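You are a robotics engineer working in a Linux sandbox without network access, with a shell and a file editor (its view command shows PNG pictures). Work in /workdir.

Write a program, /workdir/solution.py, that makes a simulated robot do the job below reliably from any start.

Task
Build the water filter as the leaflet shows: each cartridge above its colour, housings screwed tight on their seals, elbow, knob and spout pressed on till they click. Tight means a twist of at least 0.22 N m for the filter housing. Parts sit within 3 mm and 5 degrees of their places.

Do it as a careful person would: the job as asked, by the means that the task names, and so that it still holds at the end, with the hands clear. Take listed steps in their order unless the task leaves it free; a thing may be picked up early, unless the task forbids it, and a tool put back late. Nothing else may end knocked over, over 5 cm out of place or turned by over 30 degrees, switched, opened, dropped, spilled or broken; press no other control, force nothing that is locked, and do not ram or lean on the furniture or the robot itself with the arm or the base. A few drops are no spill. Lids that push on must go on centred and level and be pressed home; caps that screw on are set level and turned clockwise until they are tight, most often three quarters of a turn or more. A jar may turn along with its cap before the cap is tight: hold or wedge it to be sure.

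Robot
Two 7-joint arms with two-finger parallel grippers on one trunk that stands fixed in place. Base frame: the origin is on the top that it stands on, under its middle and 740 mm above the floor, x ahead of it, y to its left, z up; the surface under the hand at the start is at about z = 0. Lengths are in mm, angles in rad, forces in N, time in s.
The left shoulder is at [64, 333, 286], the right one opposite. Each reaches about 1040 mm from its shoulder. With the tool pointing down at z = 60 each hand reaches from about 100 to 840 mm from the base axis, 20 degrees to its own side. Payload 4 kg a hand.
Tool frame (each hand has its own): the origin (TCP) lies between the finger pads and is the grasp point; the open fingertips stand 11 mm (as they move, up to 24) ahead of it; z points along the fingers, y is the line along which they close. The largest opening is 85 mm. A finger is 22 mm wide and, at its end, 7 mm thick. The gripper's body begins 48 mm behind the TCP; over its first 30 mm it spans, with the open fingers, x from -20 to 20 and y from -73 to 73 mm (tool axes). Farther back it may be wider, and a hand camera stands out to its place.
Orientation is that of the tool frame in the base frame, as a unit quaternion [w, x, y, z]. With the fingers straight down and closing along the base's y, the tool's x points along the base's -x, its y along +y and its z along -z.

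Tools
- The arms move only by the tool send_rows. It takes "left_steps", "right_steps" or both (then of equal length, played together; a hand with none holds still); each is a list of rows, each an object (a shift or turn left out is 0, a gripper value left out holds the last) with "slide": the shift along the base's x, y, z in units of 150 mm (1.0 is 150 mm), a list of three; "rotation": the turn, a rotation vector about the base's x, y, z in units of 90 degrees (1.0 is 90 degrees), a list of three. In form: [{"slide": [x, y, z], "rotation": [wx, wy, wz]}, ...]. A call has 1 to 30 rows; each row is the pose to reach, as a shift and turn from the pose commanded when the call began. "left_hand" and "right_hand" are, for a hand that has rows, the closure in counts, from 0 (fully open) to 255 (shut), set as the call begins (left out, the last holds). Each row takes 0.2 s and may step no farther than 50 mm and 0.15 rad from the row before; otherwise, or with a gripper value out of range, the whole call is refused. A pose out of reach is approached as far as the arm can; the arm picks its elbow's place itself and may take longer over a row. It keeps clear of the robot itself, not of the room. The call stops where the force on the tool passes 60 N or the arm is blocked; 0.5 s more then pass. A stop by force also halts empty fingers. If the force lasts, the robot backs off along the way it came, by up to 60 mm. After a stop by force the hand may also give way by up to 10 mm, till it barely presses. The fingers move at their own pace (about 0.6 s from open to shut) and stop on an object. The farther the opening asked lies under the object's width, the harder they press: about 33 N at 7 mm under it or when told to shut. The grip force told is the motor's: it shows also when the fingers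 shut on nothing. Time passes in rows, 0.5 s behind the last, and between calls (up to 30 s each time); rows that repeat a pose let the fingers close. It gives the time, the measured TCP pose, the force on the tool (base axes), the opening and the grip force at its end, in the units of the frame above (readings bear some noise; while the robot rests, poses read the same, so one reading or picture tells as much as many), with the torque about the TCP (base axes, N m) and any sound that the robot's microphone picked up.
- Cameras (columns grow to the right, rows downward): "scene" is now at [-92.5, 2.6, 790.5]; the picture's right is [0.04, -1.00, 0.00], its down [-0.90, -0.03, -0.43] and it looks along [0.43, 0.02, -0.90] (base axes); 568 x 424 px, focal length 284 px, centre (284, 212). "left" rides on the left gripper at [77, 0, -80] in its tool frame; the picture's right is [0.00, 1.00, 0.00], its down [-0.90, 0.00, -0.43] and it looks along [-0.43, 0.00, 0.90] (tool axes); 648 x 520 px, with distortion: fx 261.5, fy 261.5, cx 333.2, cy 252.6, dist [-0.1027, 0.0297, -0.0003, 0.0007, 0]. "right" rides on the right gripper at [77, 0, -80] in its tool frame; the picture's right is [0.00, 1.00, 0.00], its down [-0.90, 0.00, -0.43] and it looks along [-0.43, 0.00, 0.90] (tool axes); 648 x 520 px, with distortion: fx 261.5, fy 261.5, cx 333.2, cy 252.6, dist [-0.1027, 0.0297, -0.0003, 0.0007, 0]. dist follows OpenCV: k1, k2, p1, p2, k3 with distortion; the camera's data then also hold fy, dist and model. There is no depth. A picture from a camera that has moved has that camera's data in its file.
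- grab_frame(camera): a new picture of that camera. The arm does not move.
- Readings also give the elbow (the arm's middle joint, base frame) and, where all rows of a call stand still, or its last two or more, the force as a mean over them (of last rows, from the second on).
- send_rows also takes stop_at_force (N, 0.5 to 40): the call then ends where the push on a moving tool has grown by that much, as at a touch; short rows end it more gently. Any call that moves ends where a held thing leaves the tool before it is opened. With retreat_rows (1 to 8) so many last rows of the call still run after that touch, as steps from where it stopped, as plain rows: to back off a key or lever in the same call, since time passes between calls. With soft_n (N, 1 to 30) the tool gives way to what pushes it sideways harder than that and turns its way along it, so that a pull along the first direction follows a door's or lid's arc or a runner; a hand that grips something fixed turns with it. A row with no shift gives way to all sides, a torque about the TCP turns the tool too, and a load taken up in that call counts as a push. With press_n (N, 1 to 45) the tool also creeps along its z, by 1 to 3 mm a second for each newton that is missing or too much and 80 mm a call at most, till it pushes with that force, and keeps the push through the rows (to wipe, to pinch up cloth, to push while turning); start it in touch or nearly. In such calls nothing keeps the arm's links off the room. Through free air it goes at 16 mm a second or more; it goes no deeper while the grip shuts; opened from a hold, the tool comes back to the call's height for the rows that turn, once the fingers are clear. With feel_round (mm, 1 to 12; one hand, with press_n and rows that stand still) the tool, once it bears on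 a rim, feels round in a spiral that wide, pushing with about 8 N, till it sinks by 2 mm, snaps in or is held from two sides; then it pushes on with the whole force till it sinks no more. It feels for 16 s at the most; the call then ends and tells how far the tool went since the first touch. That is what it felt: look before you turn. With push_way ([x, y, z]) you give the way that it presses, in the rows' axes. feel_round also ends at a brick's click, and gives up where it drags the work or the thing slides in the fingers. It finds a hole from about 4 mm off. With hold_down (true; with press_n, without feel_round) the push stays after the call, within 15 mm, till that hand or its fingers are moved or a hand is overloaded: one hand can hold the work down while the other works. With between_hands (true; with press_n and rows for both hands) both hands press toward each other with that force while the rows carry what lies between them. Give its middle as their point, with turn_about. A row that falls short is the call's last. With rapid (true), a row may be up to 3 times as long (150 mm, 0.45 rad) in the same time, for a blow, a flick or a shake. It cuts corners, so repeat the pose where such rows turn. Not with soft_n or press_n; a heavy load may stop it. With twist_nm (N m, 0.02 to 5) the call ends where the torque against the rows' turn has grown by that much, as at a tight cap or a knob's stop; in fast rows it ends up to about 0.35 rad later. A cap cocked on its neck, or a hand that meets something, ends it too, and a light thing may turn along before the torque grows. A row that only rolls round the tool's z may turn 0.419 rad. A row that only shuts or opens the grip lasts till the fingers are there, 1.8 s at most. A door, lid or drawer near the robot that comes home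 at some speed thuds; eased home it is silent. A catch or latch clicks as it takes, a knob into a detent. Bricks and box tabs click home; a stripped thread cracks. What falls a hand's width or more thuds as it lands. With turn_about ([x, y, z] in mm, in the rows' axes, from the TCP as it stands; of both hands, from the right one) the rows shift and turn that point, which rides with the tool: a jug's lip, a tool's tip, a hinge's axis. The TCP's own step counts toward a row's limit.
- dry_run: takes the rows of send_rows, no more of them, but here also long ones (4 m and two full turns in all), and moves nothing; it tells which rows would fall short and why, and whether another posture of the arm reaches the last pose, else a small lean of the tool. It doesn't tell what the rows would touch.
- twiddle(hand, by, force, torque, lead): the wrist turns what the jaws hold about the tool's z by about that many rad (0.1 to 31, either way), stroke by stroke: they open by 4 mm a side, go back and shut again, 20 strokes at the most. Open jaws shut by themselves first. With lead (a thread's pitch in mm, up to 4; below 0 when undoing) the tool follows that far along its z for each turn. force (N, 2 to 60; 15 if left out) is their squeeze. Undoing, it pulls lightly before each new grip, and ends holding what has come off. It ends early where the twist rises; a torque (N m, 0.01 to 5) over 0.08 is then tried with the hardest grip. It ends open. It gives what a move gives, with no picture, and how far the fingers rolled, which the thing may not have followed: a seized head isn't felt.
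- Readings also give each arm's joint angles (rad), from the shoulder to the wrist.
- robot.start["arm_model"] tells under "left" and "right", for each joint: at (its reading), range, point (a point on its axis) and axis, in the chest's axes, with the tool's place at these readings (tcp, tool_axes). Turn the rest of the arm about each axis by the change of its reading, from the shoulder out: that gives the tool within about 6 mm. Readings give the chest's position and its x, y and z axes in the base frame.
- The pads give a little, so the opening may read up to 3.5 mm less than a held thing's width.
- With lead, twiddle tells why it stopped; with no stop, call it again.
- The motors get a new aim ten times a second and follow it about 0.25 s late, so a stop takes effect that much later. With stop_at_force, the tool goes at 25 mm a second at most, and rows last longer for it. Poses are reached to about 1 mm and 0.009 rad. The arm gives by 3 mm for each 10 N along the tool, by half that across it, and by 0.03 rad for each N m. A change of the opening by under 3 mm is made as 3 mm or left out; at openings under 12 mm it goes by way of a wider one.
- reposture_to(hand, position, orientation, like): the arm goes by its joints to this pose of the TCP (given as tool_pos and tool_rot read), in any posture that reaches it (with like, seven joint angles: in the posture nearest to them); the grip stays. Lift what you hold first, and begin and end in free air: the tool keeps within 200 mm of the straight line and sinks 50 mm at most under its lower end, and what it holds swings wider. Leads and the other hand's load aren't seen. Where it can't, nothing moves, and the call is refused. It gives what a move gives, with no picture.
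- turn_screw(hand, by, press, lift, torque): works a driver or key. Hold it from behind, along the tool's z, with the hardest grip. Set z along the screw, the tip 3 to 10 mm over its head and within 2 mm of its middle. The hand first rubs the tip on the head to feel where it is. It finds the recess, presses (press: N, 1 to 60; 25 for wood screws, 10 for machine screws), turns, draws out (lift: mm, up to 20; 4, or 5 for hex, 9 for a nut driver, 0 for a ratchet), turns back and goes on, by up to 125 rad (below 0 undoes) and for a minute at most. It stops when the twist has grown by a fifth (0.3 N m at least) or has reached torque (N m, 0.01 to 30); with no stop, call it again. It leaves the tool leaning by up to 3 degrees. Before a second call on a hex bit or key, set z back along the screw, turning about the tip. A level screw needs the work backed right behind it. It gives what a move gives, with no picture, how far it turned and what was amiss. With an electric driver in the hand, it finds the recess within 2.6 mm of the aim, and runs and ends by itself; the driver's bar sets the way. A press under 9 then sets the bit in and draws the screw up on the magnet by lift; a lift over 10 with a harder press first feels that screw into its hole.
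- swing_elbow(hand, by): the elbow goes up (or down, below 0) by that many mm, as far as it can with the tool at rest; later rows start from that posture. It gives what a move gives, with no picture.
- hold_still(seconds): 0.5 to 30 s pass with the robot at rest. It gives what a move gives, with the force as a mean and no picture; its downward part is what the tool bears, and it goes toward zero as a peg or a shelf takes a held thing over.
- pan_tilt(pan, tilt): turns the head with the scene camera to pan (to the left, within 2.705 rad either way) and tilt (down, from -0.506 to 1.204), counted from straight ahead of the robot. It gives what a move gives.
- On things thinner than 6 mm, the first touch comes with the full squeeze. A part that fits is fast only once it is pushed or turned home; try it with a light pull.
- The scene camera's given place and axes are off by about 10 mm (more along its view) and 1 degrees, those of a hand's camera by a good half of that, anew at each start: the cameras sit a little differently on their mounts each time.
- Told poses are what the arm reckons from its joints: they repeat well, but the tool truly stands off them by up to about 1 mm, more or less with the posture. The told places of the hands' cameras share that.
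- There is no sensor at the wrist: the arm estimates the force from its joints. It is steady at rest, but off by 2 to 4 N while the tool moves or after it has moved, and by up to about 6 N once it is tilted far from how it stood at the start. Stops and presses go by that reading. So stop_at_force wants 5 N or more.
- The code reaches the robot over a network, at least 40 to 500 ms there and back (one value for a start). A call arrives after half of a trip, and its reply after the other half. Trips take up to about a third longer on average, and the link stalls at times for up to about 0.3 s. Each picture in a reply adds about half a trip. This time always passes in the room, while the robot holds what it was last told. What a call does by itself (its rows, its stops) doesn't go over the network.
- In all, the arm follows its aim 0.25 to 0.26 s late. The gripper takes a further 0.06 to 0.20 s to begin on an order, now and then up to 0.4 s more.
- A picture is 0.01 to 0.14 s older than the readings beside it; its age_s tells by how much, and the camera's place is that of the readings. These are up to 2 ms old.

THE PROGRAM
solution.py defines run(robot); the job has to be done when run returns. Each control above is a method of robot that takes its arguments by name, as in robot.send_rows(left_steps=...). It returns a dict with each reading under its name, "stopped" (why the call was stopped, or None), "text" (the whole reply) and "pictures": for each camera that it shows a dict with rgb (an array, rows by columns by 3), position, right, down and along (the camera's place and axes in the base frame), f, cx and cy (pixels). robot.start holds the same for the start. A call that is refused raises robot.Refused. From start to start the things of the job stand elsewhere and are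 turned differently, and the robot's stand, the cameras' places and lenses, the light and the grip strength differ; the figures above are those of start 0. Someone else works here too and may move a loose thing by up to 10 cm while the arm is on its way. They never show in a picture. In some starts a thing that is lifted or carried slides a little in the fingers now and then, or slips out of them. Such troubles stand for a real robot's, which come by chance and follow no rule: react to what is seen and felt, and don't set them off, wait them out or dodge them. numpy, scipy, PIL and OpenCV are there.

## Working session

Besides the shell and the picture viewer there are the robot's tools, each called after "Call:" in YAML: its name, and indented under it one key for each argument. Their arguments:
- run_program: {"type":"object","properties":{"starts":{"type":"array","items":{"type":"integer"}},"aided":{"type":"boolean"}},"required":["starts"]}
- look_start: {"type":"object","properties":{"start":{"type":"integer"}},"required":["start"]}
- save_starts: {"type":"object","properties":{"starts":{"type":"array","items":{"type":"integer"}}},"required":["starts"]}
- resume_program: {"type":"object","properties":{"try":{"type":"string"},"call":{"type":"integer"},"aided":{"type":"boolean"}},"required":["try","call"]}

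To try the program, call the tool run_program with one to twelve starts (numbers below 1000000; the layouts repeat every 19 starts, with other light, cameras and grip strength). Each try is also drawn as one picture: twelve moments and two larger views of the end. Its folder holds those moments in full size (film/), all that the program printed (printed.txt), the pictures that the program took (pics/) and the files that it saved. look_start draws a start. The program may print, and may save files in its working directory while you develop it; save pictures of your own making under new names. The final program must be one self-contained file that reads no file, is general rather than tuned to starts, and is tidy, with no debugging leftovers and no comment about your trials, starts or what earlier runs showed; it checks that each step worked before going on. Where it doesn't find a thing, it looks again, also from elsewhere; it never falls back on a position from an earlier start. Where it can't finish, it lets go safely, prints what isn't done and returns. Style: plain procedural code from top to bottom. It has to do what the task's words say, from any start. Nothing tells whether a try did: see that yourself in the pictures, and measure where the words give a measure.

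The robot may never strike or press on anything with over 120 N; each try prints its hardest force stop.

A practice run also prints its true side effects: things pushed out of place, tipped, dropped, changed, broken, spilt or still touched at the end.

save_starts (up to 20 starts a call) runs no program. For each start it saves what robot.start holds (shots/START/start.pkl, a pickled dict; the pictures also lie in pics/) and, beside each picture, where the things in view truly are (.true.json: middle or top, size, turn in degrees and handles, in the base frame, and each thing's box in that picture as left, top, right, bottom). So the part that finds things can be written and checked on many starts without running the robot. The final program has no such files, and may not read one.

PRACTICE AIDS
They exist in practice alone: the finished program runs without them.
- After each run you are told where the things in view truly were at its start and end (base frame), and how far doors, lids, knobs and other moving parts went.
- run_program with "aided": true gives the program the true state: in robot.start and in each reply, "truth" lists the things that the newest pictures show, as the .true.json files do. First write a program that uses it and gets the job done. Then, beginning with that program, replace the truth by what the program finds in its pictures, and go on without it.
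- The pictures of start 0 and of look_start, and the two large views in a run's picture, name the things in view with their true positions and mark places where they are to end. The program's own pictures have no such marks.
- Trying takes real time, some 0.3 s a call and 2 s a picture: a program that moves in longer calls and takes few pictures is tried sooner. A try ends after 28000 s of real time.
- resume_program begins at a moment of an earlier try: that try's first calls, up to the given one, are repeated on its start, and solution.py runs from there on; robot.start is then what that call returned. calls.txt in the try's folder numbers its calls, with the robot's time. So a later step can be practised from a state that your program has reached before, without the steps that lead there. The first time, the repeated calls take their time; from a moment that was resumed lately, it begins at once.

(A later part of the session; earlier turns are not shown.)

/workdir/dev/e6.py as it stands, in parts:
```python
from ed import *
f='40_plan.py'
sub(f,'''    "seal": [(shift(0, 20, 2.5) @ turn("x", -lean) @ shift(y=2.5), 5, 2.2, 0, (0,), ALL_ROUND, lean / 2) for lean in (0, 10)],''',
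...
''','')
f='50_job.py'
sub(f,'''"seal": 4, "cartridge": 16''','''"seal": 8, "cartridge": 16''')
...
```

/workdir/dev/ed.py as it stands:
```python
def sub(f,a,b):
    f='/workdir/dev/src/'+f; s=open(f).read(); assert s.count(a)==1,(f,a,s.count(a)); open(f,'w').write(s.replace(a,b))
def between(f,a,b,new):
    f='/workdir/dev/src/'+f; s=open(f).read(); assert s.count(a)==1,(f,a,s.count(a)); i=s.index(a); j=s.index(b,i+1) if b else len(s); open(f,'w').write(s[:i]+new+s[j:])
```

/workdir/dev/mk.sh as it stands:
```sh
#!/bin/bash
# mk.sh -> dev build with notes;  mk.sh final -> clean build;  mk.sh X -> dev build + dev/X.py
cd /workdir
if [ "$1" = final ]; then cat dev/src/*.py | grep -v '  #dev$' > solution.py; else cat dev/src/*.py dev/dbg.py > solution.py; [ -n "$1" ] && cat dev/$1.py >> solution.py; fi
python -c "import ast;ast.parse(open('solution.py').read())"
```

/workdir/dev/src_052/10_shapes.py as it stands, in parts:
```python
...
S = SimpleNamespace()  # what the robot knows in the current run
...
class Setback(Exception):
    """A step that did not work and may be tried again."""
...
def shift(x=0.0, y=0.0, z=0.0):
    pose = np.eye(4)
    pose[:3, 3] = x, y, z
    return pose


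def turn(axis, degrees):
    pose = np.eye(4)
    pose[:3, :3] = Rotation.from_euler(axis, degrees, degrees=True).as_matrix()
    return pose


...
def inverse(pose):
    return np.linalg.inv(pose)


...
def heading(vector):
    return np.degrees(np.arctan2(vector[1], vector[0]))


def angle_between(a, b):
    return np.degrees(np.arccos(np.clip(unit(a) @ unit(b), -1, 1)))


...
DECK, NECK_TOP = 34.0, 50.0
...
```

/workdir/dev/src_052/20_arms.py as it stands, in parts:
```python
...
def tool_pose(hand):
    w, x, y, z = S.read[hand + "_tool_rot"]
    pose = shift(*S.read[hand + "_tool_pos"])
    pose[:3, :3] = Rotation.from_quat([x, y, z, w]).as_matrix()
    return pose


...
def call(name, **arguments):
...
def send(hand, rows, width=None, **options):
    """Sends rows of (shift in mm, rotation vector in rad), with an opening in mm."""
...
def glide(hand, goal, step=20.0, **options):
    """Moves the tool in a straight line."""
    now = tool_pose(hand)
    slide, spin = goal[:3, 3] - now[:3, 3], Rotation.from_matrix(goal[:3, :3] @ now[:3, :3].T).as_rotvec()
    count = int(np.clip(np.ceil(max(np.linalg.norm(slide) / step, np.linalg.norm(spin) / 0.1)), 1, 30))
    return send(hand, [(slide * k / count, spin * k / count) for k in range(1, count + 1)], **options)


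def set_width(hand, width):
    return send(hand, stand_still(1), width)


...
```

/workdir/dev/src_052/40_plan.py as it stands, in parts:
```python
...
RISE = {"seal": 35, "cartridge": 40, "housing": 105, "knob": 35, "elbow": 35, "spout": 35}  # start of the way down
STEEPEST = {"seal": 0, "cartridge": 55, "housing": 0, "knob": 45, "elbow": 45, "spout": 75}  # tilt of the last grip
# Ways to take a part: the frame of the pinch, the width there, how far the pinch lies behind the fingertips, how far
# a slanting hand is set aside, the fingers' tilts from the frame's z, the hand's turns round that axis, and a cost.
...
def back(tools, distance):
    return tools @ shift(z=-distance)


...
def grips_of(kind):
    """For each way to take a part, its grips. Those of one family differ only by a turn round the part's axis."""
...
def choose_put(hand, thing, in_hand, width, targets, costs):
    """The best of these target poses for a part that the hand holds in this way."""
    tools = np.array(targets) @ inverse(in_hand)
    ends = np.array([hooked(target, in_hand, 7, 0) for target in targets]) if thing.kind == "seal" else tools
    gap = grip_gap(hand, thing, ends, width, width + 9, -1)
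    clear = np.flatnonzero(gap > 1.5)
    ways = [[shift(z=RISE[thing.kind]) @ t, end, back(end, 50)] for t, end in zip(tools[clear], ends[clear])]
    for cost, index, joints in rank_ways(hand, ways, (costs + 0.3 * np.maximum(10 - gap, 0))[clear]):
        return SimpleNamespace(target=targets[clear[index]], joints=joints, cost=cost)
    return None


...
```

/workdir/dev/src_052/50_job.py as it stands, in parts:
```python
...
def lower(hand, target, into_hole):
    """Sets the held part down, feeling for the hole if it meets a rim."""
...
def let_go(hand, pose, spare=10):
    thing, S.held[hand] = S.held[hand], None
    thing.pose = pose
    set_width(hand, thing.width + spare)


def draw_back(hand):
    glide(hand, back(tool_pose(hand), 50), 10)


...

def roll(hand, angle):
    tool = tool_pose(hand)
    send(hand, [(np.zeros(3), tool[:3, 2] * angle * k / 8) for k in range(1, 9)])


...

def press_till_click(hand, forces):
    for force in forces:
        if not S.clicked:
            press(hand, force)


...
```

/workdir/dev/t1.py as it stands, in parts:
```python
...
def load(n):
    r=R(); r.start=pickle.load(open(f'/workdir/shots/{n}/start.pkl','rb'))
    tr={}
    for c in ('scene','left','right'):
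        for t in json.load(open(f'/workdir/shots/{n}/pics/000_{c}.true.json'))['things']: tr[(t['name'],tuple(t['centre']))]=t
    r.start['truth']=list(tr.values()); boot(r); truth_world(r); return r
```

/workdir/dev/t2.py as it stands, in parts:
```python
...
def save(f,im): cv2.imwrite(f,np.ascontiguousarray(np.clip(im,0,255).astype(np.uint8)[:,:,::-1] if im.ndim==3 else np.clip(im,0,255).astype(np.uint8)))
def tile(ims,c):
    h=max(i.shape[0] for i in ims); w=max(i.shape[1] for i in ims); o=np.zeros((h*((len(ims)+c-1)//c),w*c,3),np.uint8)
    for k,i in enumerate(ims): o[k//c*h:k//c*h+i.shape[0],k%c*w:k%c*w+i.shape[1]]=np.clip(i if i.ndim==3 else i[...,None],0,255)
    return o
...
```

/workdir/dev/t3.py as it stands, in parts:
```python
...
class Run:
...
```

```bash
cd /workdir/dev; cat > /tmp/a.py <<'E'
import pickle,glob,numpy as np
np.set_printoptions(precision=2,suppress=True,linewidth=200)
for d in sorted(glob.glob('/workdir/runs/052_start*')):
    L=pickle.load(open(d+'/log.pkl','rb')); prev=None
    for i,l in enumerate(L):
        o=l['out']
        if l['name']=='twiddle':
            h=l['args']['hand']; a,b=np.array(prev[h+'_joint angles']),np.array(o[h+'_joint angles'])
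            print(d[18:],i,h[0],l['args']['by'],a,b,'de',np.round(np.subtract(o[h+'_elbow'],prev[h+'_elbow'])),o['strokes'],o['fingers rolled'],round(o['clock']-prev['clock']),'LEANT' if 'leant' in o['text'] else '')
        elif o and 'leant' in o.get('text',''): print('   leant',d,i,l['name'],[x for x in o['text'].split('\n') if 'leant' in x])
        if o and 'left_joint angles' in o: prev=o
E
python /tmp/a.py
```

```text
start10 442 l 16 [ 0.09  0.2  -0.02  2.35 -0.    0.6  -0.64] [-0.86  0.92 -1.67  2.33  1.02  1.2   3.08] de [ 125.  261. -154.] 2 4.451 11 LEANT
start10 443 l 16 [-0.86  0.92 -1.67  2.33  1.02  1.2   3.08] [-0.84  0.95 -1.68  2.33  1.03  1.24  3.08] de [ 11.   1. -10.] 2 2.635 18 LEANT
start10 444 l 16 [-0.84  0.95 -1.68  2.33  1.03  1.24  3.08] [-0.84  0.94 -1.67  2.33  1.04  1.22  3.08] de [-3.  0.  3.] 2 2.496 18 LEANT
start10 445 l 16 [-0.84  0.94 -1.67  2.33  1.04  1.22  3.08] [-0.82  0.54 -1.28  2.34  0.77  0.79  1.74] de [ -79. -100.  113.] 3 1.239 24 LEANT
start10 446 l -12.821 [-0.82  0.54 -1.28  2.34  0.77  0.79  1.74] [ 0.09  0.18 -0.07  2.35  0.05  0.61 -0.87] de [ -61. -161.   49.] 6 -12.828 68 
start10 470 l 16 [ 0.12  0.19 -0.01  2.36  0.    0.59 -0.66] [-0.86  0.92 -1.66  2.34  1.02  1.2   3.08] de [ 126.  263. -154.] 2 4.451 11 LEANT
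start10 471 l 16 [-0.86  0.92 -1.66  2.34  1.02  1.2   3.08] [-0.85  0.94 -1.66  2.34  1.03  1.21  3.08] de [ 6.  1. -5.] 2 2.635 18 LEANT
start10 472 l 16 [-0.85  0.94 -1.66  2.34  1.03  1.21  3.08] [-0.67  0.37 -0.99  2.35  0.53  0.66  1.1 ] de [-101. -162.  140.] 4 4.276 39 LEANT
start10 473 l 16 [-0.67  0.37 -0.99  2.35  0.53  0.66  1.1 ] [-0.67  0.37 -0.99  2.35  0.53  0.66  1.11] de [-1.  0.  0.] 2 0.0 12 
start10 474 l -13.361999999999998 [-0.67  0.37 -0.99  2.35  0.53  0.66  1.11] [ 0.79  0.22  0.78  2.38 -0.27  0.62 -1.9 ] de [ -38. -161.   16.] 6 -13.369 73 
start10 502 l 16 [ 0.12  0.18 -0.    2.37 -0.01  0.6  -1.71] [-0.19  0.22 -0.36  2.37  0.14  0.57  0.47] de [12. 26. -3.] 6 12.374 60 
start10 596 r 16 [ 0.94  0.87 -0.41  1.16  0.35  1.16 -0.29] [ 1.02  0.85 -0.24  1.17  0.2   1.13 -0.38] de [-23.  11.   5.] 7 12.566 70 
start10 676 r 16 [ 0.58  0.87 -0.93  1.48 -2.4  -1.16 -0.04] [ 0.55  0.92 -1.    1.47 -2.33 -1.2  -0.24] de [ 14.  -1. -14.] 7 12.566 70 
start12 401 l 16 [-0.04  0.28  0.02  2.22  0.    0.64 -0.99] [-0.65  0.41 -0.77  2.21  0.46  0.69  0.78] de [  8.  95. -16.] 6 12.636 62 
start12 536 l 16 [0.22 0.29 0.   2.2  0.   0.64 2.38] [-0.49  0.49 -0.96  2.19  0.61  0.76  0.84] de [ 48. 120. -30.] 7 12.462 73 
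start12 653 l 16 [ 0.46  0.35 -0.02  2.1   0.02  0.69  0.55] [-0.29  0.61 -1.08  2.1   0.74  0.86  2.13] de [ 93. 136. -48.] 6 12.252 60 
start13 422 r 16 [ 0.89  0.87 -0.47  1.19  0.39  1.17  2.29] [ 1.03  0.83 -0.17  1.19  0.14  1.13  0.11] de [-41.  18.  10.] 6 12.374 60 
start13 524 r 16 [ 1.02  0.66 -0.04  1.52  0.04  0.96 -0.04] [ 1.29  0.69  0.4   1.53 -0.3   0.99 -2.02] de [-58.  39.  -8.] 6 12.235 60 
start13 600 r 16 [ 0.94  0.52 -0.01  1.78  0.01  0.83 -0.97] [ 1.16  0.54  0.32  1.8  -0.22  0.84 -0.93] de [-37.  31.  -5.] 7 12.444 70 
start16 583 l 16 [-0.38  0.31 -0.02  2.15  0.    0.67  2.45] [-0.99  0.47 -0.83  2.14  0.5   0.74  1.11] de [-24. 105. -22.] 7 12.741 72 
start16 686 l 16 [-0.1   0.28  0.01  2.22 -0.01  0.64  0.64] [-0.98  0.68 -1.29  2.19  0.85  0.93  1.97] de [ 21. 205. -74.] 6 12.427 61 
start16 805 l 16 [ 0.17  0.29 -0.01  2.2   0.    0.64  2.44] [-0.45  0.43 -0.78  2.19  0.46  0.69  1.08] de [ 29.  95. -18.] 7 12.305 71 
start17 405 l 16 [-0.07  0.28 -0.01  2.22  0.01  0.64  2.13] [-0.64  0.4  -0.77  2.21  0.45  0.69  0.75] de [  9.  88. -16.] 7 12.636 73 
start17 481 l 16 [ 0.22  0.3  -0.01  2.19  0.01  0.66 -0.24] [-0.44  0.46 -0.87  2.18  0.53  0.74  1.49] de [ 39. 106. -23.] 6 12.654 60 
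start17 562 l 16 [ 0.43  0.35 -0.05  2.11  0.03  0.69  2.12] [-0.02  0.45 -0.64  2.1   0.41  0.71  0.96] de [ 44.  66. -13.] 7 12.584 70 
start18 490 l 16 [ 0.7   0.35 -0.05  2.09  0.04  0.7   1.31] [ 0.43  0.4  -0.39  2.08  0.22  0.7   0.31] de [36. 28. -7.] 7 12.723 68 
start18 614 l 16 [ 0.9   0.46  0.    1.9  -0.    0.78  1.72] [ 0.62  0.52 -0.4   1.88  0.28  0.81  0.53] de [ 50.  27. -10.] 7 12.636 70 
start18 733 l 16 [ 0.99  0.59 -0.02  1.66  0.02  0.89  0.03] [ 0.56  0.73 -0.75  1.64  0.57  1.    1.8 ] de [109.  51. -35.] 6 12.409 60 
start38 544 r 16 [ 0.95  0.67 -0.01  1.49  0.02  0.98 -0.45] [ 0.95  0.68  0.    1.5  -0.    0.96 -0.62] de [ 1.  2. -2.] 7 12.619 70 
start38 666 r 16 [ 0.43  0.64 -0.62  1.72  0.45  0.93  1.39] [ 0.84  0.56  0.01  1.74 -0.01  0.84 -0.54] de [-76.  64.  18.] 6 12.374 60 
start38 818 r 16 [ 0.67  0.45 -0.04  1.93  0.02  0.77  0.33] [ 1.11  0.49  0.58  1.96 -0.37  0.8  -1.63] de [-51.  72. -11.] 6 12.497 61 
start6 678 l 16 [ 0.37  0.33 -0.04  2.14  0.02  0.67  2.18] [-0.1   0.44 -0.69  2.12  0.43  0.72  0.89] de [ 45.  69. -15.] 7 12.462 71 
start6 753 l 16 [ 0.62  0.4  -0.    2.01  0.    0.73  1.99] [ 0.24  0.47 -0.52  2.    0.34  0.76  0.83] de [ 48.  51. -11.] 7 12.462 71 
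start6 832 l 16 [ 0.78  0.5  -0.01  1.82  0.    0.82  1.83] [ 0.52  0.55 -0.4   1.81  0.29  0.84  0.71] de [44. 36. -9.] 7 12.479 70 
start61 426 l 16 [0.54 0.37 0.   2.06 0.   0.71 0.51] [-0.16  0.61 -1.01  2.05  0.7   0.86  2.07] de [ 98. 120. -44.] 6 12.252 61 
start61 507 r 16 [ 0.88  0.62 -0.03  1.6   0.02  0.93  0.13] [ 1.18  0.65  0.43  1.61 -0.31  0.95 -1.91] de [-54.  50. -10.] 6 12.427 60 
start61 584 r 16 [ 0.78  0.5   0.    1.83  0.    0.81 -0.25] [ 1.24  0.58  0.67  1.85 -0.45  0.87 -2.19] de [-66.  78. -18.] 6 12.252 61 
start75 492 l 16 [0.74 0.35 0.   2.1  0.   0.69 1.87] [ 0.33  0.42 -0.54  2.09  0.33  0.72  0.73] de [ 53.  44. -10.] 7 12.636 69 
start75 604 l 16 [ 0.89  0.47 -0.02  1.9   0.02  0.78 -0.93] [ 0.47  0.56 -0.62  1.9   0.44  0.82  0.92] de [ 77.  49. -18.] 6 12.566 58 
start75 729 l 16 [ 0.99  0.59 -0.02  1.67  0.01  0.88  0.02] [ 0.54  0.74 -0.76  1.65  0.58  1.    1.83] de [112.  54. -37.] 6 12.409 60 
start8 436 r 16 [ 0.99  0.76 -0.02  1.32  0.02  1.06  0.55] [ 1.17  0.78  0.33  1.33 -0.27  1.07 -1.61] de [-43.  31.  -6.] 6 12.706 59 
start8 520 r 16 [ 1.24  0.66  0.54  1.61 -0.39  0.98 -2.15] [ 1.03  0.63  0.21  1.61 -0.16  0.92 -1.42] de [ 42. -33.   8.] 6 12.497 70 
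start8 638 r 16 [ 1.22  0.56  0.65  1.84 -0.44  0.88 -1.41] [ 0.96  0.52  0.25  1.84 -0.18  0.81 -0.91] de [ 40. -44.  11.] 7 12.479 69 
start9 422 l 16 [ 0.5   0.37 -0.05  2.06  0.03  0.71  2.04] [ 0.13  0.45 -0.57  2.06  0.38  0.74  0.87] de [ 43.  53. -12.] 7 12.479 71 
start9 509 r 16 [ 0.89  0.62 -0.04  1.6   0.04  0.92  0.11] [ 1.17  0.65  0.42  1.62 -0.3   0.94 -1.88] de [-54.  48.  -8.] 6 12.427 60 
start9 602 r 16 [ 1.22  0.56  0.64  1.84 -0.42  0.89 -1.94] [ 1.01  0.53  0.33  1.83 -0.24  0.83 -1.22] de [ 33. -33.   9.] 6 12.392 70 
```

```bash
cd /workdir/dev; cat resume.py x4.py | head -60; cat > x5.py <<'E'
FROM=('052_start10',441)
exec(open('/workdir/dev/resume.py').read())
def body():
    h='left'; S.held[h]=None
    def show(t,r):
        print(t,np.array(r['left_joint angles']),r['left_elbow'],r['left_tool_pos'],round(heading(tool_pose(h)[:3,0])),r['left_grip_width'],r['clock'],r.get('strokes'),r.get('fingers rolled'),r['stopped'],'LEANT' if 'leant' in r['text'] else '')
    def roll_(a):
        n=int(abs(a)/0.4)+1; t=tool_pose(h)
        return send(h,[(np.zeros(3),t[:3,2]*a*k/n) for k in range(1,n+1)])
    show('start',call('hold_still',seconds=.5))
    for by in (0.5,1.0,1.5,2.0,2.0,2.0,2.0,2.0,2.0):
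        a=heading(tool_pose(h)[:3,0])
        r=call('twiddle',hand=h,by=by,force=30,torque=.35,lead=3); show(f'tw {by}',r)
        if r['stopped']: break
        b=heading(tool_pose(h)[:3,0]); show('back',roll_(np.radians((b-a+180)%360-180)))
E
./mk.sh x5
```

```text
# ---- dev: restore the knowledge of an earlier try
def restore(robot,name,n):
    d='/workdir/runs/'+name; N=pickle.load(open(d+'/notes.pkl','rb')); old=pickle.load(open('/workdir/shots/0/start.pkl','rb'))
    L=pickle.load(open(d+'/log.pkl','rb')); st={}
    for l in L[:n+1]:
        if l['out']: st.update({k:v for k,v in l['out'].items() if k!='pictures'})
    robot.start={**st,**robot.start}; rec=Rec(robot); begin(rec); S.mounts=N['mounts']; S.base_place=N['base_place']; fence_in(N['wall'],S.base_place[0]); S.furniture=S.furniture[:1]
    for l in [l for l in L if l['name']=='grab_frame'][:16]:
        (c,p),=l['out']['pictures'].items(); make_view(c,{**p,'rgb':cv2.imdecode(p['rgb'],1)})
    S.dev_heights=N['heights']; cell=6.; field=ndimage.distance_transform_edt((np.arange(75)+.5)*cell>N['heights'][...,None],cell)-cell/2
    S.clutter=SimpleNamespace(origin=np.r_[EVERYWHERE[0],cell/2],cell=cell,field=field.astype(np.float32))
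    nt=[t for t in N['notes'] if t['n']<=n][-1]
    for t,(k,_,p) in zip(S.things,nt['world']):
        t.pose=p
    for t in S.things[2:]:
        if t.pose is not None:
            s=inverse(S.base.pose)@t.pose
            if abs(s[0,3])<30 and abs(s[1,3])<150 and s[2,3]>30 and s[2,2]>.99: t.seat=s
    for h,(k,nm,ih,w) in nt['held'].items():
        t=[t for t in S.things if t.name==nm and t.pose is None][0]; t.in_hand=t.looks=ih; t.width=w; S.held[h]=t; S.hand=h
def run(robot):
    try: restore(robot,*FROM); body()
    finally:
        pickle.dump(DBG.log,open('log.pkl','wb')); pickle.dump(dict(notes=DBG.notes,mounts=S.mounts,wall=getattr(S,'wall',0),heights=getattr(S,'dev_heights',None),base_place=getattr(S,'base_place',None)),open('notes.pkl','wb'))
exec(open('/workdir/dev/resume.py').read())
FROM=('050_start12',822)
def body():
    t=S.things[9]
    for _ in range(3):
        note(f'picks {len(picks_of(t,t.pose))}',t,t.pose,0)
        drag(t); search(t)
    note(f'picks {len(picks_of(t,t.pose))}',t,t.pose,0)
```

Call:
resume_program:
  try: "052_start10"
  call: 441
  aided: true

```text
start 10: the program ran to its end; ended at 899 s after 16 calls; force stops 0; side effects: none; picture: runs/053_start10/film.png
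truly, at the start (base frame, mm): housing seal middle [195.0, 295.0, 19.0], turned -90.0 degrees; sediment cartridge middle [113.0, -3.0, 40.0], turned -119.0 degrees; housing seal middle [195.0, 210.0, 19.0], turned -90.0 degrees; carbon cartridge middle [72.0, -132.0, 40.0], turned -10.0 degrees; housing seal middle [195.0, 125.0, 19.0], turned -90.0 degrees; mineral cartridge middle [252.0, 11.0, 40.0], turned -89.0 degrees; filter housing middle [262.0, 431.0, 26.0], turned -93.0 degrees; filter housing middle [405.0, 548.0, 26.0], turned -110.0 degrees; filter housing middle [119.0, 465.0, 26.0], turned 51.0 degrees; inlet elbow middle [217.0, 592.0, 8.0], turned 94.0 degrees; valve knob middle [75.0, 198.0, 12.0], turned -154.0 degrees; swivel spout middle [306.0, -25.0, 9.0], turned -142.0 degrees; filter leaflet middle [496.0, 166.0, 133.0], turned -91.0 degrees; tap cover middle [350.0, -185.0, 19.0], turned -90.0 degrees; filter base middle [315.0, 210.0, 25.0], turned -90.0 degrees; knurled clamp ring middle [270.0, -190.0, 12.0], turned -90.0 degrees
truly, at the end (base frame, mm): housing seal middle [316.0, 210.0, 37.0], turned -127.0 degrees; sediment cartridge middle [316.0, 296.0, 74.0], turned -68.0 degrees; housing seal middle [316.0, 295.0, 36.0], turned -91.0 degrees; carbon cartridge middle [316.0, 211.0, 74.0], turned 58.0 degrees; housing seal middle [315.0, 126.0, 37.0], turned -40.0 degrees; mineral cartridge middle [316.0, 126.0, 74.0], turned -73.0 degrees; filter housing middle [262.0, 431.0, 26.0], turned -93.0 degrees; filter housing middle [316.0, 296.0, 85.0], turned 160.0 degrees; filter housing middle [119.0, 465.0, 26.0], turned 51.0 degrees; inlet elbow middle [217.0, 592.0, 8.0], turned 94.0 degrees; valve knob middle [75.0,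 198.0, 12.0], turned -154.0 degrees; swivel spout middle [306.0, -25.0, 9.0], turned -142.0 degrees; filter base middle [315.0, 211.0, 25.0], turned -90.0 degrees; seal board middle [198.0, 207.0, 12.0], turned -91.0 degrees; filter leaflet middle [496.0, 166.0, 133.0], turned -91.0 degrees
start [ 0.09  0.2  -0.02  2.35 -0.    0.6  -0.64] [141.9, 327.9, 699.0] [316.9, 297.6, 129.6] 30 60.8 817.4 None None None 
tw 0.5 [ 0.02  0.2  -0.12  2.34  0.04  0.6  -0.2 ] [144.1, 334.0, 697.9] [317.1, 296.2, 129.3] 1 74.8 823.0 1 0.506 None 
back [ 0.35  0.2   0.27  2.35 -0.09  0.6  -0.55] [140.0, 305.9, 697.8] [317.0, 296.1, 129.1] 30 74.8 824.4 None None None 
tw 1.0 [ 0.18  0.2   0.05  2.35 -0.02  0.6   0.37] [143.0, 320.9, 698.0] [317.0, 295.5, 128.5] -27 74.4 831.0 1 0.995 None 
back [ 0.76  0.23  0.74  2.37 -0.26  0.62 -0.35] [137.0, 267.1, 695.1] [317.2, 295.1, 129.0] 31 74.4 832.6 None None None 
tw 1.5 [ 0.29  0.2   0.18  2.35 -0.06  0.59  0.9 ] [141.0, 312.1, 698.1] [316.5, 295.4, 128.3] -55 64.0 840.2 2 1.501 None 
back [ 1.05  0.33  1.15  2.37 -0.47  0.69 -0.08] [137.0, 213.0, 683.0] [316.6, 295.0, 128.4] 31 64.0 842.1 None None None 
tw 2.0 [ 0.37  0.2   0.28  2.36 -0.1   0.59  1.45] [140.9, 304.9, 698.0] [316.1, 295.4, 127.0] -84 74.8 850.3 2 2.007 None 
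back [ 1.16  0.43  1.37  2.38 -0.64  0.77  0.14] [142.0, 165.9, 665.1] [316.4, 294.9, 127.2] 31 74.8 852.6 None None None 
tw 2.0 [ 0.45  0.2   0.38  2.37 -0.14  0.59  1.51] [141.0, 297.0, 697.1] [316.3, 295.4, 126.0] -84 64.0 860.8 2 2.007 None 
back [ 1.19  0.5   1.45  2.38 -0.71  0.83  0.24] [148.0, 139.9, 651.1] [316.5, 295.3, 126.5] 31 64.0 863.0 None None None 
tw 2.0 [ 0.49  0.21  0.42  2.37 -0.15  0.59  1.52] [142.1, 293.1, 697.0] [316.5, 295.7, 125.5] -84 74.8 871.1 2 2.007 None 
back [ 1.18  0.49  1.42  2.38 -0.7   0.81  0.2 ] [149.0, 145.9, 653.7] [316.5, 295.5, 125.2] 31 74.8 873.4 None None None 
tw 2.0 [ 0.48  0.21  0.4   2.37 -0.14  0.59  1.5 ] [142.1, 293.8, 697.0] [315.7, 295.5, 125.4] -84 74.8 881.6 2 2.007 None 
back [ 1.18  0.47  1.41  2.39 -0.68  0.79  0.17] [145.0, 153.1, 658.1] [316.2, 295.4, 125.6] 32 74.8 883.9 None None None 
tw 2.0 [ 0.81  0.25  0.81  2.38 -0.31  0.61  1.37] [140.1, 257.1, 692.2] [316.3, 295.1, 124.8] -65 75.2 899.2 3 1.466 the twist at the wrist rose to the torque asked for
```

```bash
cd /workdir/dev; grep "blocked" ../runs/050_start61/dbg.txt ../runs/048_start10/dbg.txt | cut -c1-250; cat > /tmp/a.py <<'E'
import pickle,glob,numpy as np
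np.set_printoptions(precision=2,suppress=True,linewidth=200)
import collections
C=collections.Counter()
for d in sorted(glob.glob('/workdir/runs/052_start*')+glob.glob('/workdir/runs/050_start*')+glob.glob('/workdir/runs/048_start*')):
    L=pickle.load(open(d+'/log.pkl','rb')); wall=pickle.load(open(d+'/notes.pkl','rb'))['wall']; prev=None; big=[]; near=(999,0)
    for i,l in enumerate(L):
        o=l['out']
        if not o or 'left_elbow' not in o: continue
        for x in o.get('text','').split('\n'):
            if ':' not in x[:28] and l['name']!='start': C[''.join(c for c in x if not c.isdigit())[:90]]+=1
        if l['name']=='send_rows':
            for h in('left','right'):
                de=np.linalg.norm(np.subtract(o[h+'_elbow'],prev[h+'_elbow'])); dt=np.linalg.norm(np.subtract(o[h+'_tool_pos'],prev[h+'_tool_pos']))
                if de>dt*1.5+25: big.append(f"{i}{h[0]}:{de:.0f}/{dt:.0f}")
        near=min(near,(round(wall-o['left_elbow'][1]),i,l['name']))
        prev=o
    print(d[14:],near,big)
for k,v in C.items(): print(v,k)
E
python /tmp/a.py
```

```text
../runs/050_start61/dbg.txt:2137 p2130 4596.9   reposture_to left {} p [46.9, 309.0, 447.9] F [0.2, 1.6, 3.5] w 59.2  stopped (left hand): the arm was blocked (upper arm on something outside); the commanded pose is now the measu 
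../runs/048_start10/dbg.txt: 431 p425  755.6   twiddle left {'by': 16} p [315.3, 296.4, 128.0] F [-2.1, -0.6, 2.1] w 50.8  the arm was blocked; the commanded pose is now the measured one 3.473
048_start0 (93, 71, 'reposture_to') ['189l:78/10', '225l:76/11', '261l:71/11', '304r:38/7']
048_start1 (85, 1699, 'reposture_to') ['190l:94/11', '228l:82/10', '231l:31/2', '265l:70/12']
048_start10 (68, 431, 'twiddle') ['167r:96/10', '170r:31/4', '198r:75/12', '237r:78/11', '878l:41/5']
048_start11 (127, 174, 'send_rows') ['174l:88/11', '208l:77/11', '211l:38/4', '238l:75/10', '867r:30/2']
048_start12 (107, 163, 'reposture_to') ['250l:73/10', '253l:35/4', '312l:58/10', '339l:69/11', '824l:50/3']
048_start13 (94, 115, 'reposture_to') ['173l:78/10', '176l:37/5', '202l:66/11', '205l:41/4', '238l:90/11', '241l:41/3']
048_start14 (95, 369, 'send_rows') ['133l:69/9', '136l:33/4', '160l:69/10', '186l:74/11']
048_start15 (118, 75, 'reposture_to') ['187l:92/9', '190l:44/4', '217l:89/12', '220l:39/3', '246l:73/10']
048_start16 (180, 1062, 'send_rows') ['153l:76/9', '156l:36/7', '256l:69/11', '259l:33/3', '286l:62/11', '312l:60/11', '315l:32/4', '604l:37/5']
048_start2 (133, 74, 'reposture_to') ['179l:101/10', '182l:38/3', '218l:96/11', '221l:39/3', '254l:75/13']
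048_start3 (167, 416, 'send_rows') ['161l:76/10', '164l:41/4', '190l:64/10', '219l:76/11']
048_start9 (96, 560, 'reposture_to') ['184l:79/11', '220l:70/10', '257l:70/10', '260l:38/4']
050_start12 (232, 130, 'send_rows') ['132l:66/11', '135l:35/4', '159l:73/9', '162l:38/4', '186l:76/11', '189l:45/4']
050_start14 (94, 369, 'send_rows') ['133l:73/11', '136l:36/4', '160l:76/10', '163l:37/3', '187l:78/11', '190l:44/4']
050_start15 (110, 81, 'reposture_to') ['184l:90/10', '187l:43/5', '214l:87/9', '217l:43/3', '243l:74/10']
050_start16 (158, 1787, 'reposture_to') ['350l:68/11', '418l:62/9', '421l:32/4', '456l:59/10']
050_start58 (92, 872, 'reposture_to') ['202l:91/10', '232l:85/11', '262l:78/10']
050_start61 (68, 2137, 'reposture_to') ['460l:73/10', '494l:79/10', '497l:39/4', '524l:72/11', '1052l:38/2']
050_start62 (90, 249, 'reposture_to') ['187l:72/9', '190l:31/4', '216l:70/11', '294r:69/11']
050_start63 (145, 454, 'send_rows') ['181l:76/11', '220l:75/11', '223l:45/4', '248l:74/11']
050_start64 (144, 76, 'reposture_to') ['188l:80/11', '217l:84/12', '220l:39/4', '255l:75/10', '258l:31/3', '339l:31/1']
050_start65 (116, 75, 'reposture_to') ['176l:75/10', '212l:95/11', '215l:37/3', '251l:76/9', '254l:41/4']
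050_start74 (194, 366, 'reposture_to') ['145l:72/10', '148l:39/4', '172l:73/11', '175l:41/4', '201l:80/10', '204l:38/4']
050_start75 (105, 134, 'reposture_to') ['190l:85/10', '226l:85/11', '229l:36/4', '257l:83/12', '260l:42/4']
052_start10 (68, 443, 'twiddle') ['140l:58/10', '179r:83/10', '260l:66/10', '263l:36/4']
052_start12 (227, 131, 'send_rows') ['132l:71/10', '135l:34/4', '159l:73/10', '162l:41/4', '186l:82/11', '189l:44/4']
052_start13 (142, 75, 'reposture_to') ['177l:81/11', '215l:72/11', '218l:39/4', '245l:80/11', '248l:40/4']
052_start16 (192, 524, 'send_rows') ['246l:67/10', '249l:33/4', '273l:71/12', '276l:35/4', '407r:120/9', '410r:45/3']
052_start17 (125, 347, 'send_rows') ['135l:71/11', '138l:38/4', '164l:79/9', '167l:47/3', '195l:65/11', '198l:36/4', '242l:41/3']
052_start18 (100, 961, 'reposture_to') ['172l:79/10', '208l:99/11', '211l:37/3', '246l:78/9', '249l:41/4']
052_start38 (106, 709, 'reposture_to') ['180l:80/11', '183l:31/3', '216l:74/10', '252l:74/9']
052_start6 (134, 122, 'reposture_to') ['188l:74/11', '215l:77/10', '263l:89/11', '266l:44/3', '292l:88/10']
052_start61 (95, 0, 'start') ['178l:78/11', '222r:73/10', '259r:73/9', '262r:36/4']
052_start75 (96, 132, 'reposture_to') ['190l:81/10', '227l:95/10', '230l:37/3', '258l:81/10', '261l:40/3']
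052_start8 (133, 126, 'reposture_to') ['180l:76/11', '216l:73/10', '254l:71/11', '257l:42/4']
052_start9 (138, 133, 'reposture_to') ['179l:74/11', '215l:69/10', '252l:52/10']
6192 left joints allow a turn about the tool's z of: [., -.]
2972 right joints allow a turn about the tool's z of: [., -.]
69 stopped in row  (right hand): the force on the tool changed by as much as was asked; the c
6 the right tool went since the first touch: [., -., -.]
24 stopped in row  (right hand): it sank and bears again, or is held from two sides; the comm
8 the right tool went since the first touch: [-., ., -.]
4 the right tool went since the first touch: [., ., -.]
92 stopped in row  (left hand): the force on the tool changed by as much as was asked; the co
6 the left tool went since the first touch: [., ., -.]
17 stopped in row  (left hand): it sank and bears again, or is held from two sides; the comma
11 the left upper arm leant on something, up to  N
1 the right tool went since the first touch: [-., ., .]
9 stopped in row  (left hand): the held thing left the tool; the commanded pose is now the m
6 the left tool went since the first touch: [-., -., -.]
10 the right tool went since the first touch: [-., -., -.]
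6 stopped in row  (right hand): the held thing left the tool; the commanded pose is now the 
5 the left tool went since the first touch: [-., ., -.]
907 hardest press of base, trunk or arm so far:  N
2 the left tool went since the first touch: [., -., -.]
```

```bash
cd /workdir/dev; cat > /tmp/e.py <<'E'
from ed import *
between('50_job.py','def roll(hand, angle):','def press_till_click','''def roll(hand, angle, step):
    """Turns the tool about its own axis, by that many degrees."""
    spin, count = tool_pose(hand)[:3, 2] * np.radians(angle), int(abs(angle) / step) + 1
    send(hand, [(np.zeros(3), spin * k / count) for k in range(1, count + 1)])


def stroke(hand, end, way):
    """Screws down (1) or undoes (-1) by one stroke. A turn of the wrist also swings the elbow, so all strokes stay
    short of the tool's pose `end`. Gives the rad turned, and whether the twist rose to that of a tight housing."""
    first = end @ turn("z", -STROKE * (way > 0))
    set_width(hand, 66)
    roll(hand, heading((inverse(tool_pose(hand)) @ first)[:3, 0]), 15)
    reply = call("twiddle", hand=hand, by=way * float(np.radians(STROKE)), force=30, torque=0.35, lead=3 * way)
    return abs(reply["fingers rolled"]), "torque asked for" in str(reply["stopped"])


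def seat_housing(hand, housing, target):
    """Sets the housing level on the thread and turns it clockwise till it is tight, which takes two turns.
    If it binds sooner, or never, it is undone again."""
    lower(hand, target, True)
    let_go(hand, target)
    grips = [target @ grip.tool for grip in grips_of("housing")[0]]
    end = min(grips, key=lambda tool: angle_between(tool[:3, 0], tool_pose(hand)[:3, 0]))
    glide(hand, end)
    rolled = binds = 0
    while binds < 3 and rolled < 20:
        angle, tight = stroke(hand, end, 1)
        rolled, binds = rolled + angle, binds + (angle < 1 or tight)
        if tight and rolled > 11.5:
            housing.pose = shift(z=-6) @ target
            set_width(hand, 0)
            roll(hand, 11.5, 1.5)
            set_width(hand, 70)
            return draw_back(hand)
    for _ in range(int(min(rolled, 14) / np.radians(STROKE)) + 2):
        stroke(hand, end, -1)
    set_width(hand, 70)
    raise Setback("the housing does not come tight")


''')
sub('40_plan.py','''# Ways to take a part:''','''STROKE = 90  # degrees by which a housing is screwed on at a time
# Ways to take a part:''')
sub('40_plan.py','''    ways = [[shift(z=RISE[thing.kind]) @ t, end, back(end, 50)] for t, end in zip(tools[clear], ends[clear])]
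''','''    rolls = (0, -STROKE / 2, -STROKE, -STROKE / 2) if thing.kind == "housing" and targets[0][2, 3] > DECK else (0,)
    ways = [[shift(z=RISE[thing.kind]) @ t, *[end @ turn("z", angle) for angle in rolls], back(end, 50)]
            for t, end in zip(tools[clear], ends[clear])]
''')
E
PYTHONPATH=. python /tmp/e.py; sed -n 175,222p ../runs/052_start6/dbg.txt | cut -c1-200
```

```text
 340 p340  622.2 confirm black cartridge 0.66 at 456.5,-36.9,40.0 tilt 0.0 yaw -10.1 | err -0.5,0.1,0.0 true tilt 0 yaw -64.0
 342 p340  626.8   send_rows left {'left_hand': 255} p [456.7, -36.3, 78.1] F [0.9, -2.9, 1.7] w 33.1   
 343 p343  626.8 confirm black cartridge 0.57 at 456.7,-36.2,40.1 tilt 0.4 yaw -10.2 | err -0.3,-0.2,0.1 true tilt 0 yaw -65.0
 343 p343  626.8 looks black cartridge 0.00 at 457.5,-36.4,41.1 tilt 0.3 yaw -10.2 | err 0.5,-0.4,1.1 true tilt 0 yaw -65.0
 345 p345  629.6 held 23 prior black cartridge 0.60 at 456.5,-36.3,90.9 tilt 0.5 yaw -10.2 | err -0.5,0.7,-0.1 true tilt 0 yaw -65.0
 349 p349  637.9 held 23 prior black cartridge 0.64 at 364.0,110.1,113.4 tilt 0.2 yaw 0.1 | err -1.0,0.1,-0.6 true tilt 1 yaw -54.0
 349 p349  637.9 confirm filter base 0.91 at 364.4,110.2,25.0 tilt 0.0 yaw 0.3 | err -0.6,0.2,0.0 true tilt 0 yaw -90.0
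 352 p352  644.6 held 23 prior black cartridge 0.63 at 365.0,111.0,97.2 tilt 0.2 yaw 0.5 | err -0.0,-0.0,-0.8 true tilt 0 yaw -54.0
 352 p352  644.6 confirm filter base 0.90 at 364.9,110.3,25.0 tilt 0.0 yaw 0.3 | err -0.1,0.3,-0.0 true tilt 0 yaw -90.0
 356 p352  657.1   send_rows left {'press_n': 8} p [364.7, 110.2, 112.1] F [-1.6, 0.0, 6.6] w 33.1   
 359 p359  660.6 confirm filter base 0.92 at 364.3,109.7,25.0 tilt 0.0 yaw 0.3 | err -0.7,-0.3,0.0 true tilt 0 yaw -90.0
 359 p359  660.6 seated black cartridge 0.00 at 364.3,109.7,74.0 tilt 0.0 yaw 0.3 | err -0.7,-0.3,0.0 true tilt 0 yaw -55.0
 359 p359  660.6 move orange cartridge right (0, 0, 0, 0) open 57.0 last True cost 1.5
 372 p372  685.6 confirm orange cartridge 0.41 at 168.1,190.1,40.0 tilt 0.0 yaw -16.2 | err 1.1,1.1,0.0 true tilt 0 yaw 163.0
 372 p372  685.6 SETBACK the orange cartridge is not where it was
 408 p408  744.1 confirm filter base 0.85 at 364.1,110.4,25.0 tilt 0.0 yaw 0.5 | err -0.9,0.4,-0.0 true tilt 0 yaw -90.0
 408 p408  744.1 confirm seal board 0.89 at 252.6,74.9,12.0 tilt 0.0 yaw 5.5 | err -0.4,-0.1,0.0 true tilt 0 yaw -85.0
 408 p408  744.1 confirm housing 0.92 at 247.9,342.5,26.3 tilt 91.7 yaw -172.6 | err -0.1,-0.5,0.3 true tilt 92 yaw 98.0
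 408 p408  744.1 confirm housing 0.95 at 426.5,381.4,26.3 tilt 91.7 yaw 158.7 | err -0.5,-0.6,0.3 true tilt 92 yaw 69.0
 408 p408  744.1 confirm housing 0.90 at 268.5,457.8,26.3 tilt 91.7 yaw 131.3 | err -0.5,-0.2,0.3 true tilt 92 yaw 41.0
 408 p408  744.1 confirm knob 1.00 at 402.2,-169.2,11.5 tilt 0.0 yaw -0.6 | err 0.2,-0.2,-0.5 true tilt 0 yaw -65.0
 408 p408  744.1 confirm spout 0.71 at 467.2,-117.1,8.3 tilt 94.8 yaw -61.1 | err 1.2,-1.1,-0.7 true tilt 94 yaw -140.0
 408 p408  744.1   guess 0.73 False orange cartridge 0.79 at 166.2,188.8,40.0 tilt 0.0 yaw 9.5 | err -0.8,-0.2,0.0 true tilt 0 yaw 163.0
 408 p408  744.1   guess 0.73 True orange cartridge 0.79 at 166.2,188.8,40.4 tilt 0.2 yaw 13.8 | err -0.8,-0.2,0.4 true tilt 0 yaw 163.0
 408 p408  744.1 taken 1.60 False orange cartridge 0.79 at 166.2,188.8,40.0 tilt 0.0 yaw 9.5 | err -0.8,-0.2,0.0 true tilt 0 yaw 163.0
 408 p408  744.1 refound orange cartridge 0.00 at 166.2,188.8,40.0 tilt 0.0 yaw 9.5 | err -0.8,-0.2,0.0 true tilt 0 yaw 163.0
 408 p408  744.1 move orange cartridge right (0, 0, 0, 0) open 57.0 last True cost 1.4
 420 p420  776.4 confirm orange cartridge 0.44 at 168.8,189.0,40.0 tilt 0.0 yaw 13.9 | err 1.8,0.0,0.0 true tilt 0 yaw 163.0
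 420 p420  776.4 SETBACK the orange cartridge is not where it was
 462 p462  846.2 confirm filter base 0.87 at 364.7,110.4,25.0 tilt 0.0 yaw 0.4 | err -0.3,0.4,-0.0 true tilt 0 yaw -90.0
 462 p462  846.2 confirm seal board 0.90 at 252.8,74.8,12.0 tilt 0.0 yaw 5.5 | err -0.2,-0.2,-0.0 true tilt 0 yaw -85.0
 462 p462  846.2 confirm housing 0.91 at 248.0,343.1,26.3 tilt 91.7 yaw -172.4 | err 0.0,0.1,0.3 true tilt 92 yaw 98.0
 462 p462  846.2 confirm housing 0.96 at 426.5,381.6,26.3 tilt 91.7 yaw 158.7 | err -0.5,-0.4,0.3 true tilt 92 yaw 69.0
 462 p462  846.2 confirm housing 0.92 at 268.4,458.0,26.3 tilt 91.7 yaw 131.1 | err -0.6,0.0,0.3 true tilt 92 yaw 41.0
 462 p462  846.2   guess 0.73 False orange cartridge 0.80 at 166.4,188.9,40.0 tilt 0.0 yaw -6.3 | err -0.6,-0.1,0.0 true tilt 0 yaw 163.0
 462 p462  846.2   guess 0.73 True orange cartridge 0.80 at 166.4,188.9,40.4 tilt 0.2 yaw -3.6 | err -0.6,-0.1,0.4 true tilt 0 yaw 163.0
 462 p462  846.2 taken 1.60 False orange cartridge 0.80 at 166.4,188.9,40.0 tilt 0.0 yaw -6.3 | err -0.6,-0.1,0.0 true tilt 0 yaw 163.0
 462 p462  846.2 refound orange cartridge 0.00 at 166.4,188.9,40.0 tilt 0.0 yaw -6.3 | err -0.6,-0.1,0.0 true tilt 0 yaw 163.0
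 462 p462  846.2 move orange cartridge right (0, 0, 0, 0) open 57.0 last True cost 1.7
 476 p476  879.8 confirm orange cartridge 0.47 at 168.9,189.3,40.0 tilt 0.0 yaw -0.9 | err 1.9,0.3,0.0 true tilt 0 yaw 163.0
 478 p478  882.5 confirm orange cartridge 0.41 at 168.7,189.4,40.0 tilt 0.0 yaw -0.9 | err 1.7,0.4,0.0 true tilt 0 yaw 163.0
 478 p478  882.5 SETBACK the orange cartridge is not where it was
 519 p519  948.5 confirm filter base 0.87 at 364.1,110.1,25.0 tilt 0.0 yaw 0.5 | err -0.9,0.1,-0.0 true tilt 0 yaw -90.0
 519 p519  948.5 confirm seal board 0.91 at 252.6,74.8,12.0 tilt 0.0 yaw 5.5 | err -0.4,-0.2,-0.0 true tilt 0 yaw -85.0
 519 p519  948.5 confirm housing 0.95 at 248.1,342.7,26.3 tilt 91.7 yaw -172.4 | err 0.1,-0.3,0.3 true tilt 92 yaw 98.0
 519 p519  948.5 confirm housing 0.91 at 426.0,381.6,26.3 tilt 91.7 yaw 159.8 | err -1.0,-0.4,0.3 true tilt 92 yaw 69.0
 519 p519  948.5 confirm housing 0.90 at 268.6,458.1,26.3 tilt 91.7 yaw 131.2 | err -0.4,0.1,0.3 true tilt 92 yaw 41.0
 519 p519  948.5 confirm knob 1.00 at 402.3,-169.5,11.5 tilt 0.0 yaw -1.6 | err 0.3,-0.5,-0.5 true tilt 0 yaw -65.0
```

```bash
cd /workdir/dev; for a in "12 272" "12 450" "16 339" "18 794"; do set -- $a; grep -B3 -A0 "^ *$2 .*SETBACK" ../runs/052_start$1/dbg.txt | cut -c1-170; done; cat > /tmp/a.py <<'E'
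exec(open('t3.py').read())
ims=[]
for n,p in (('6',372),('6',478),('12',272),('12',450),('16',339),('18',794)):
    r=Run('052_start'+n); im=r.show(p,'confirm',2,90); ims.append(im[:520,:560])
save('/tmp/a.png',tile(ims,3))
E
python /tmp/a.py
```

```text
 258 p258  444.5 move orange cartridge left (0, 0, 0, 0) open 57.0 last True cost 1.4
 270 p270  467.4 confirm orange cartridge 0.72 at 467.5,354.2,40.0 tilt 0.0 yaw -17.5 | err -0.5,0.2,0.0 true tilt 0 yaw -8.0
 272 p272  469.7 confirm orange cartridge 0.43 at 468.0,354.3,40.0 tilt 0.0 yaw -21.0 | err -0.0,0.3,0.0 true tilt 0 yaw -8.0
 272 p272  469.7 SETBACK the orange cartridge is not where it was
 442 p442  826.5 confirm housing 0.73 at 189.5,-33.5,46.0 tilt 0.0 yaw -61.6 | err 0.5,0.5,0.0 true tilt 0 yaw 30.0
 442 p442  826.5 move housing left (0, 0, 0, 0) open 73.0 last True cost 0.9
 450 p450  838.8 confirm housing 0.00 at 189.5,-33.5,46.0 tilt 0.0 yaw -61.6 | err 0.5,0.5,0.0 true tilt 0 yaw 30.0
 450 p450  838.8 SETBACK the housing is not where it was
 327 p327  514.5 refound seal 1.00 at 230.5,216.3,10.2 tilt 17.5 yaw -78.7 | err 0.5,0.3,-0.8 true tilt 18 yaw 25.0
 327 p327  514.5 move seal right (0, 0, 180, 0) open 18.0 last True cost 6.3
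 339 p339  550.9 confirm seal 0.19 at 231.7,217.5,10.2 tilt 17.1 yaw -78.6 | err 44.7,-20.5,7.2 true tilt 0 yaw 28.0
 339 p339  550.9 SETBACK the seal is not where it was
 780 p780 1514.4 seated knob 0.00 at 291.9,-133.8,49.5 tilt 0.0 yaw -29.5 | err 0.9,-0.8,-0.5 true tilt 0 yaw -148.0
 780 p780 1514.4 move elbow right (2, 65, 180, 270) open 58.5 last False cost 14.0
 794 p794 1538.5 confirm elbow 0.00 at 110.1,165.8,8.8 tilt 90.2 yaw -87.7 | err -5.9,-69.2,0.8 true tilt 90 yaw -89.0
 794 p794 1538.5 SETBACK the elbow is not where it was
```

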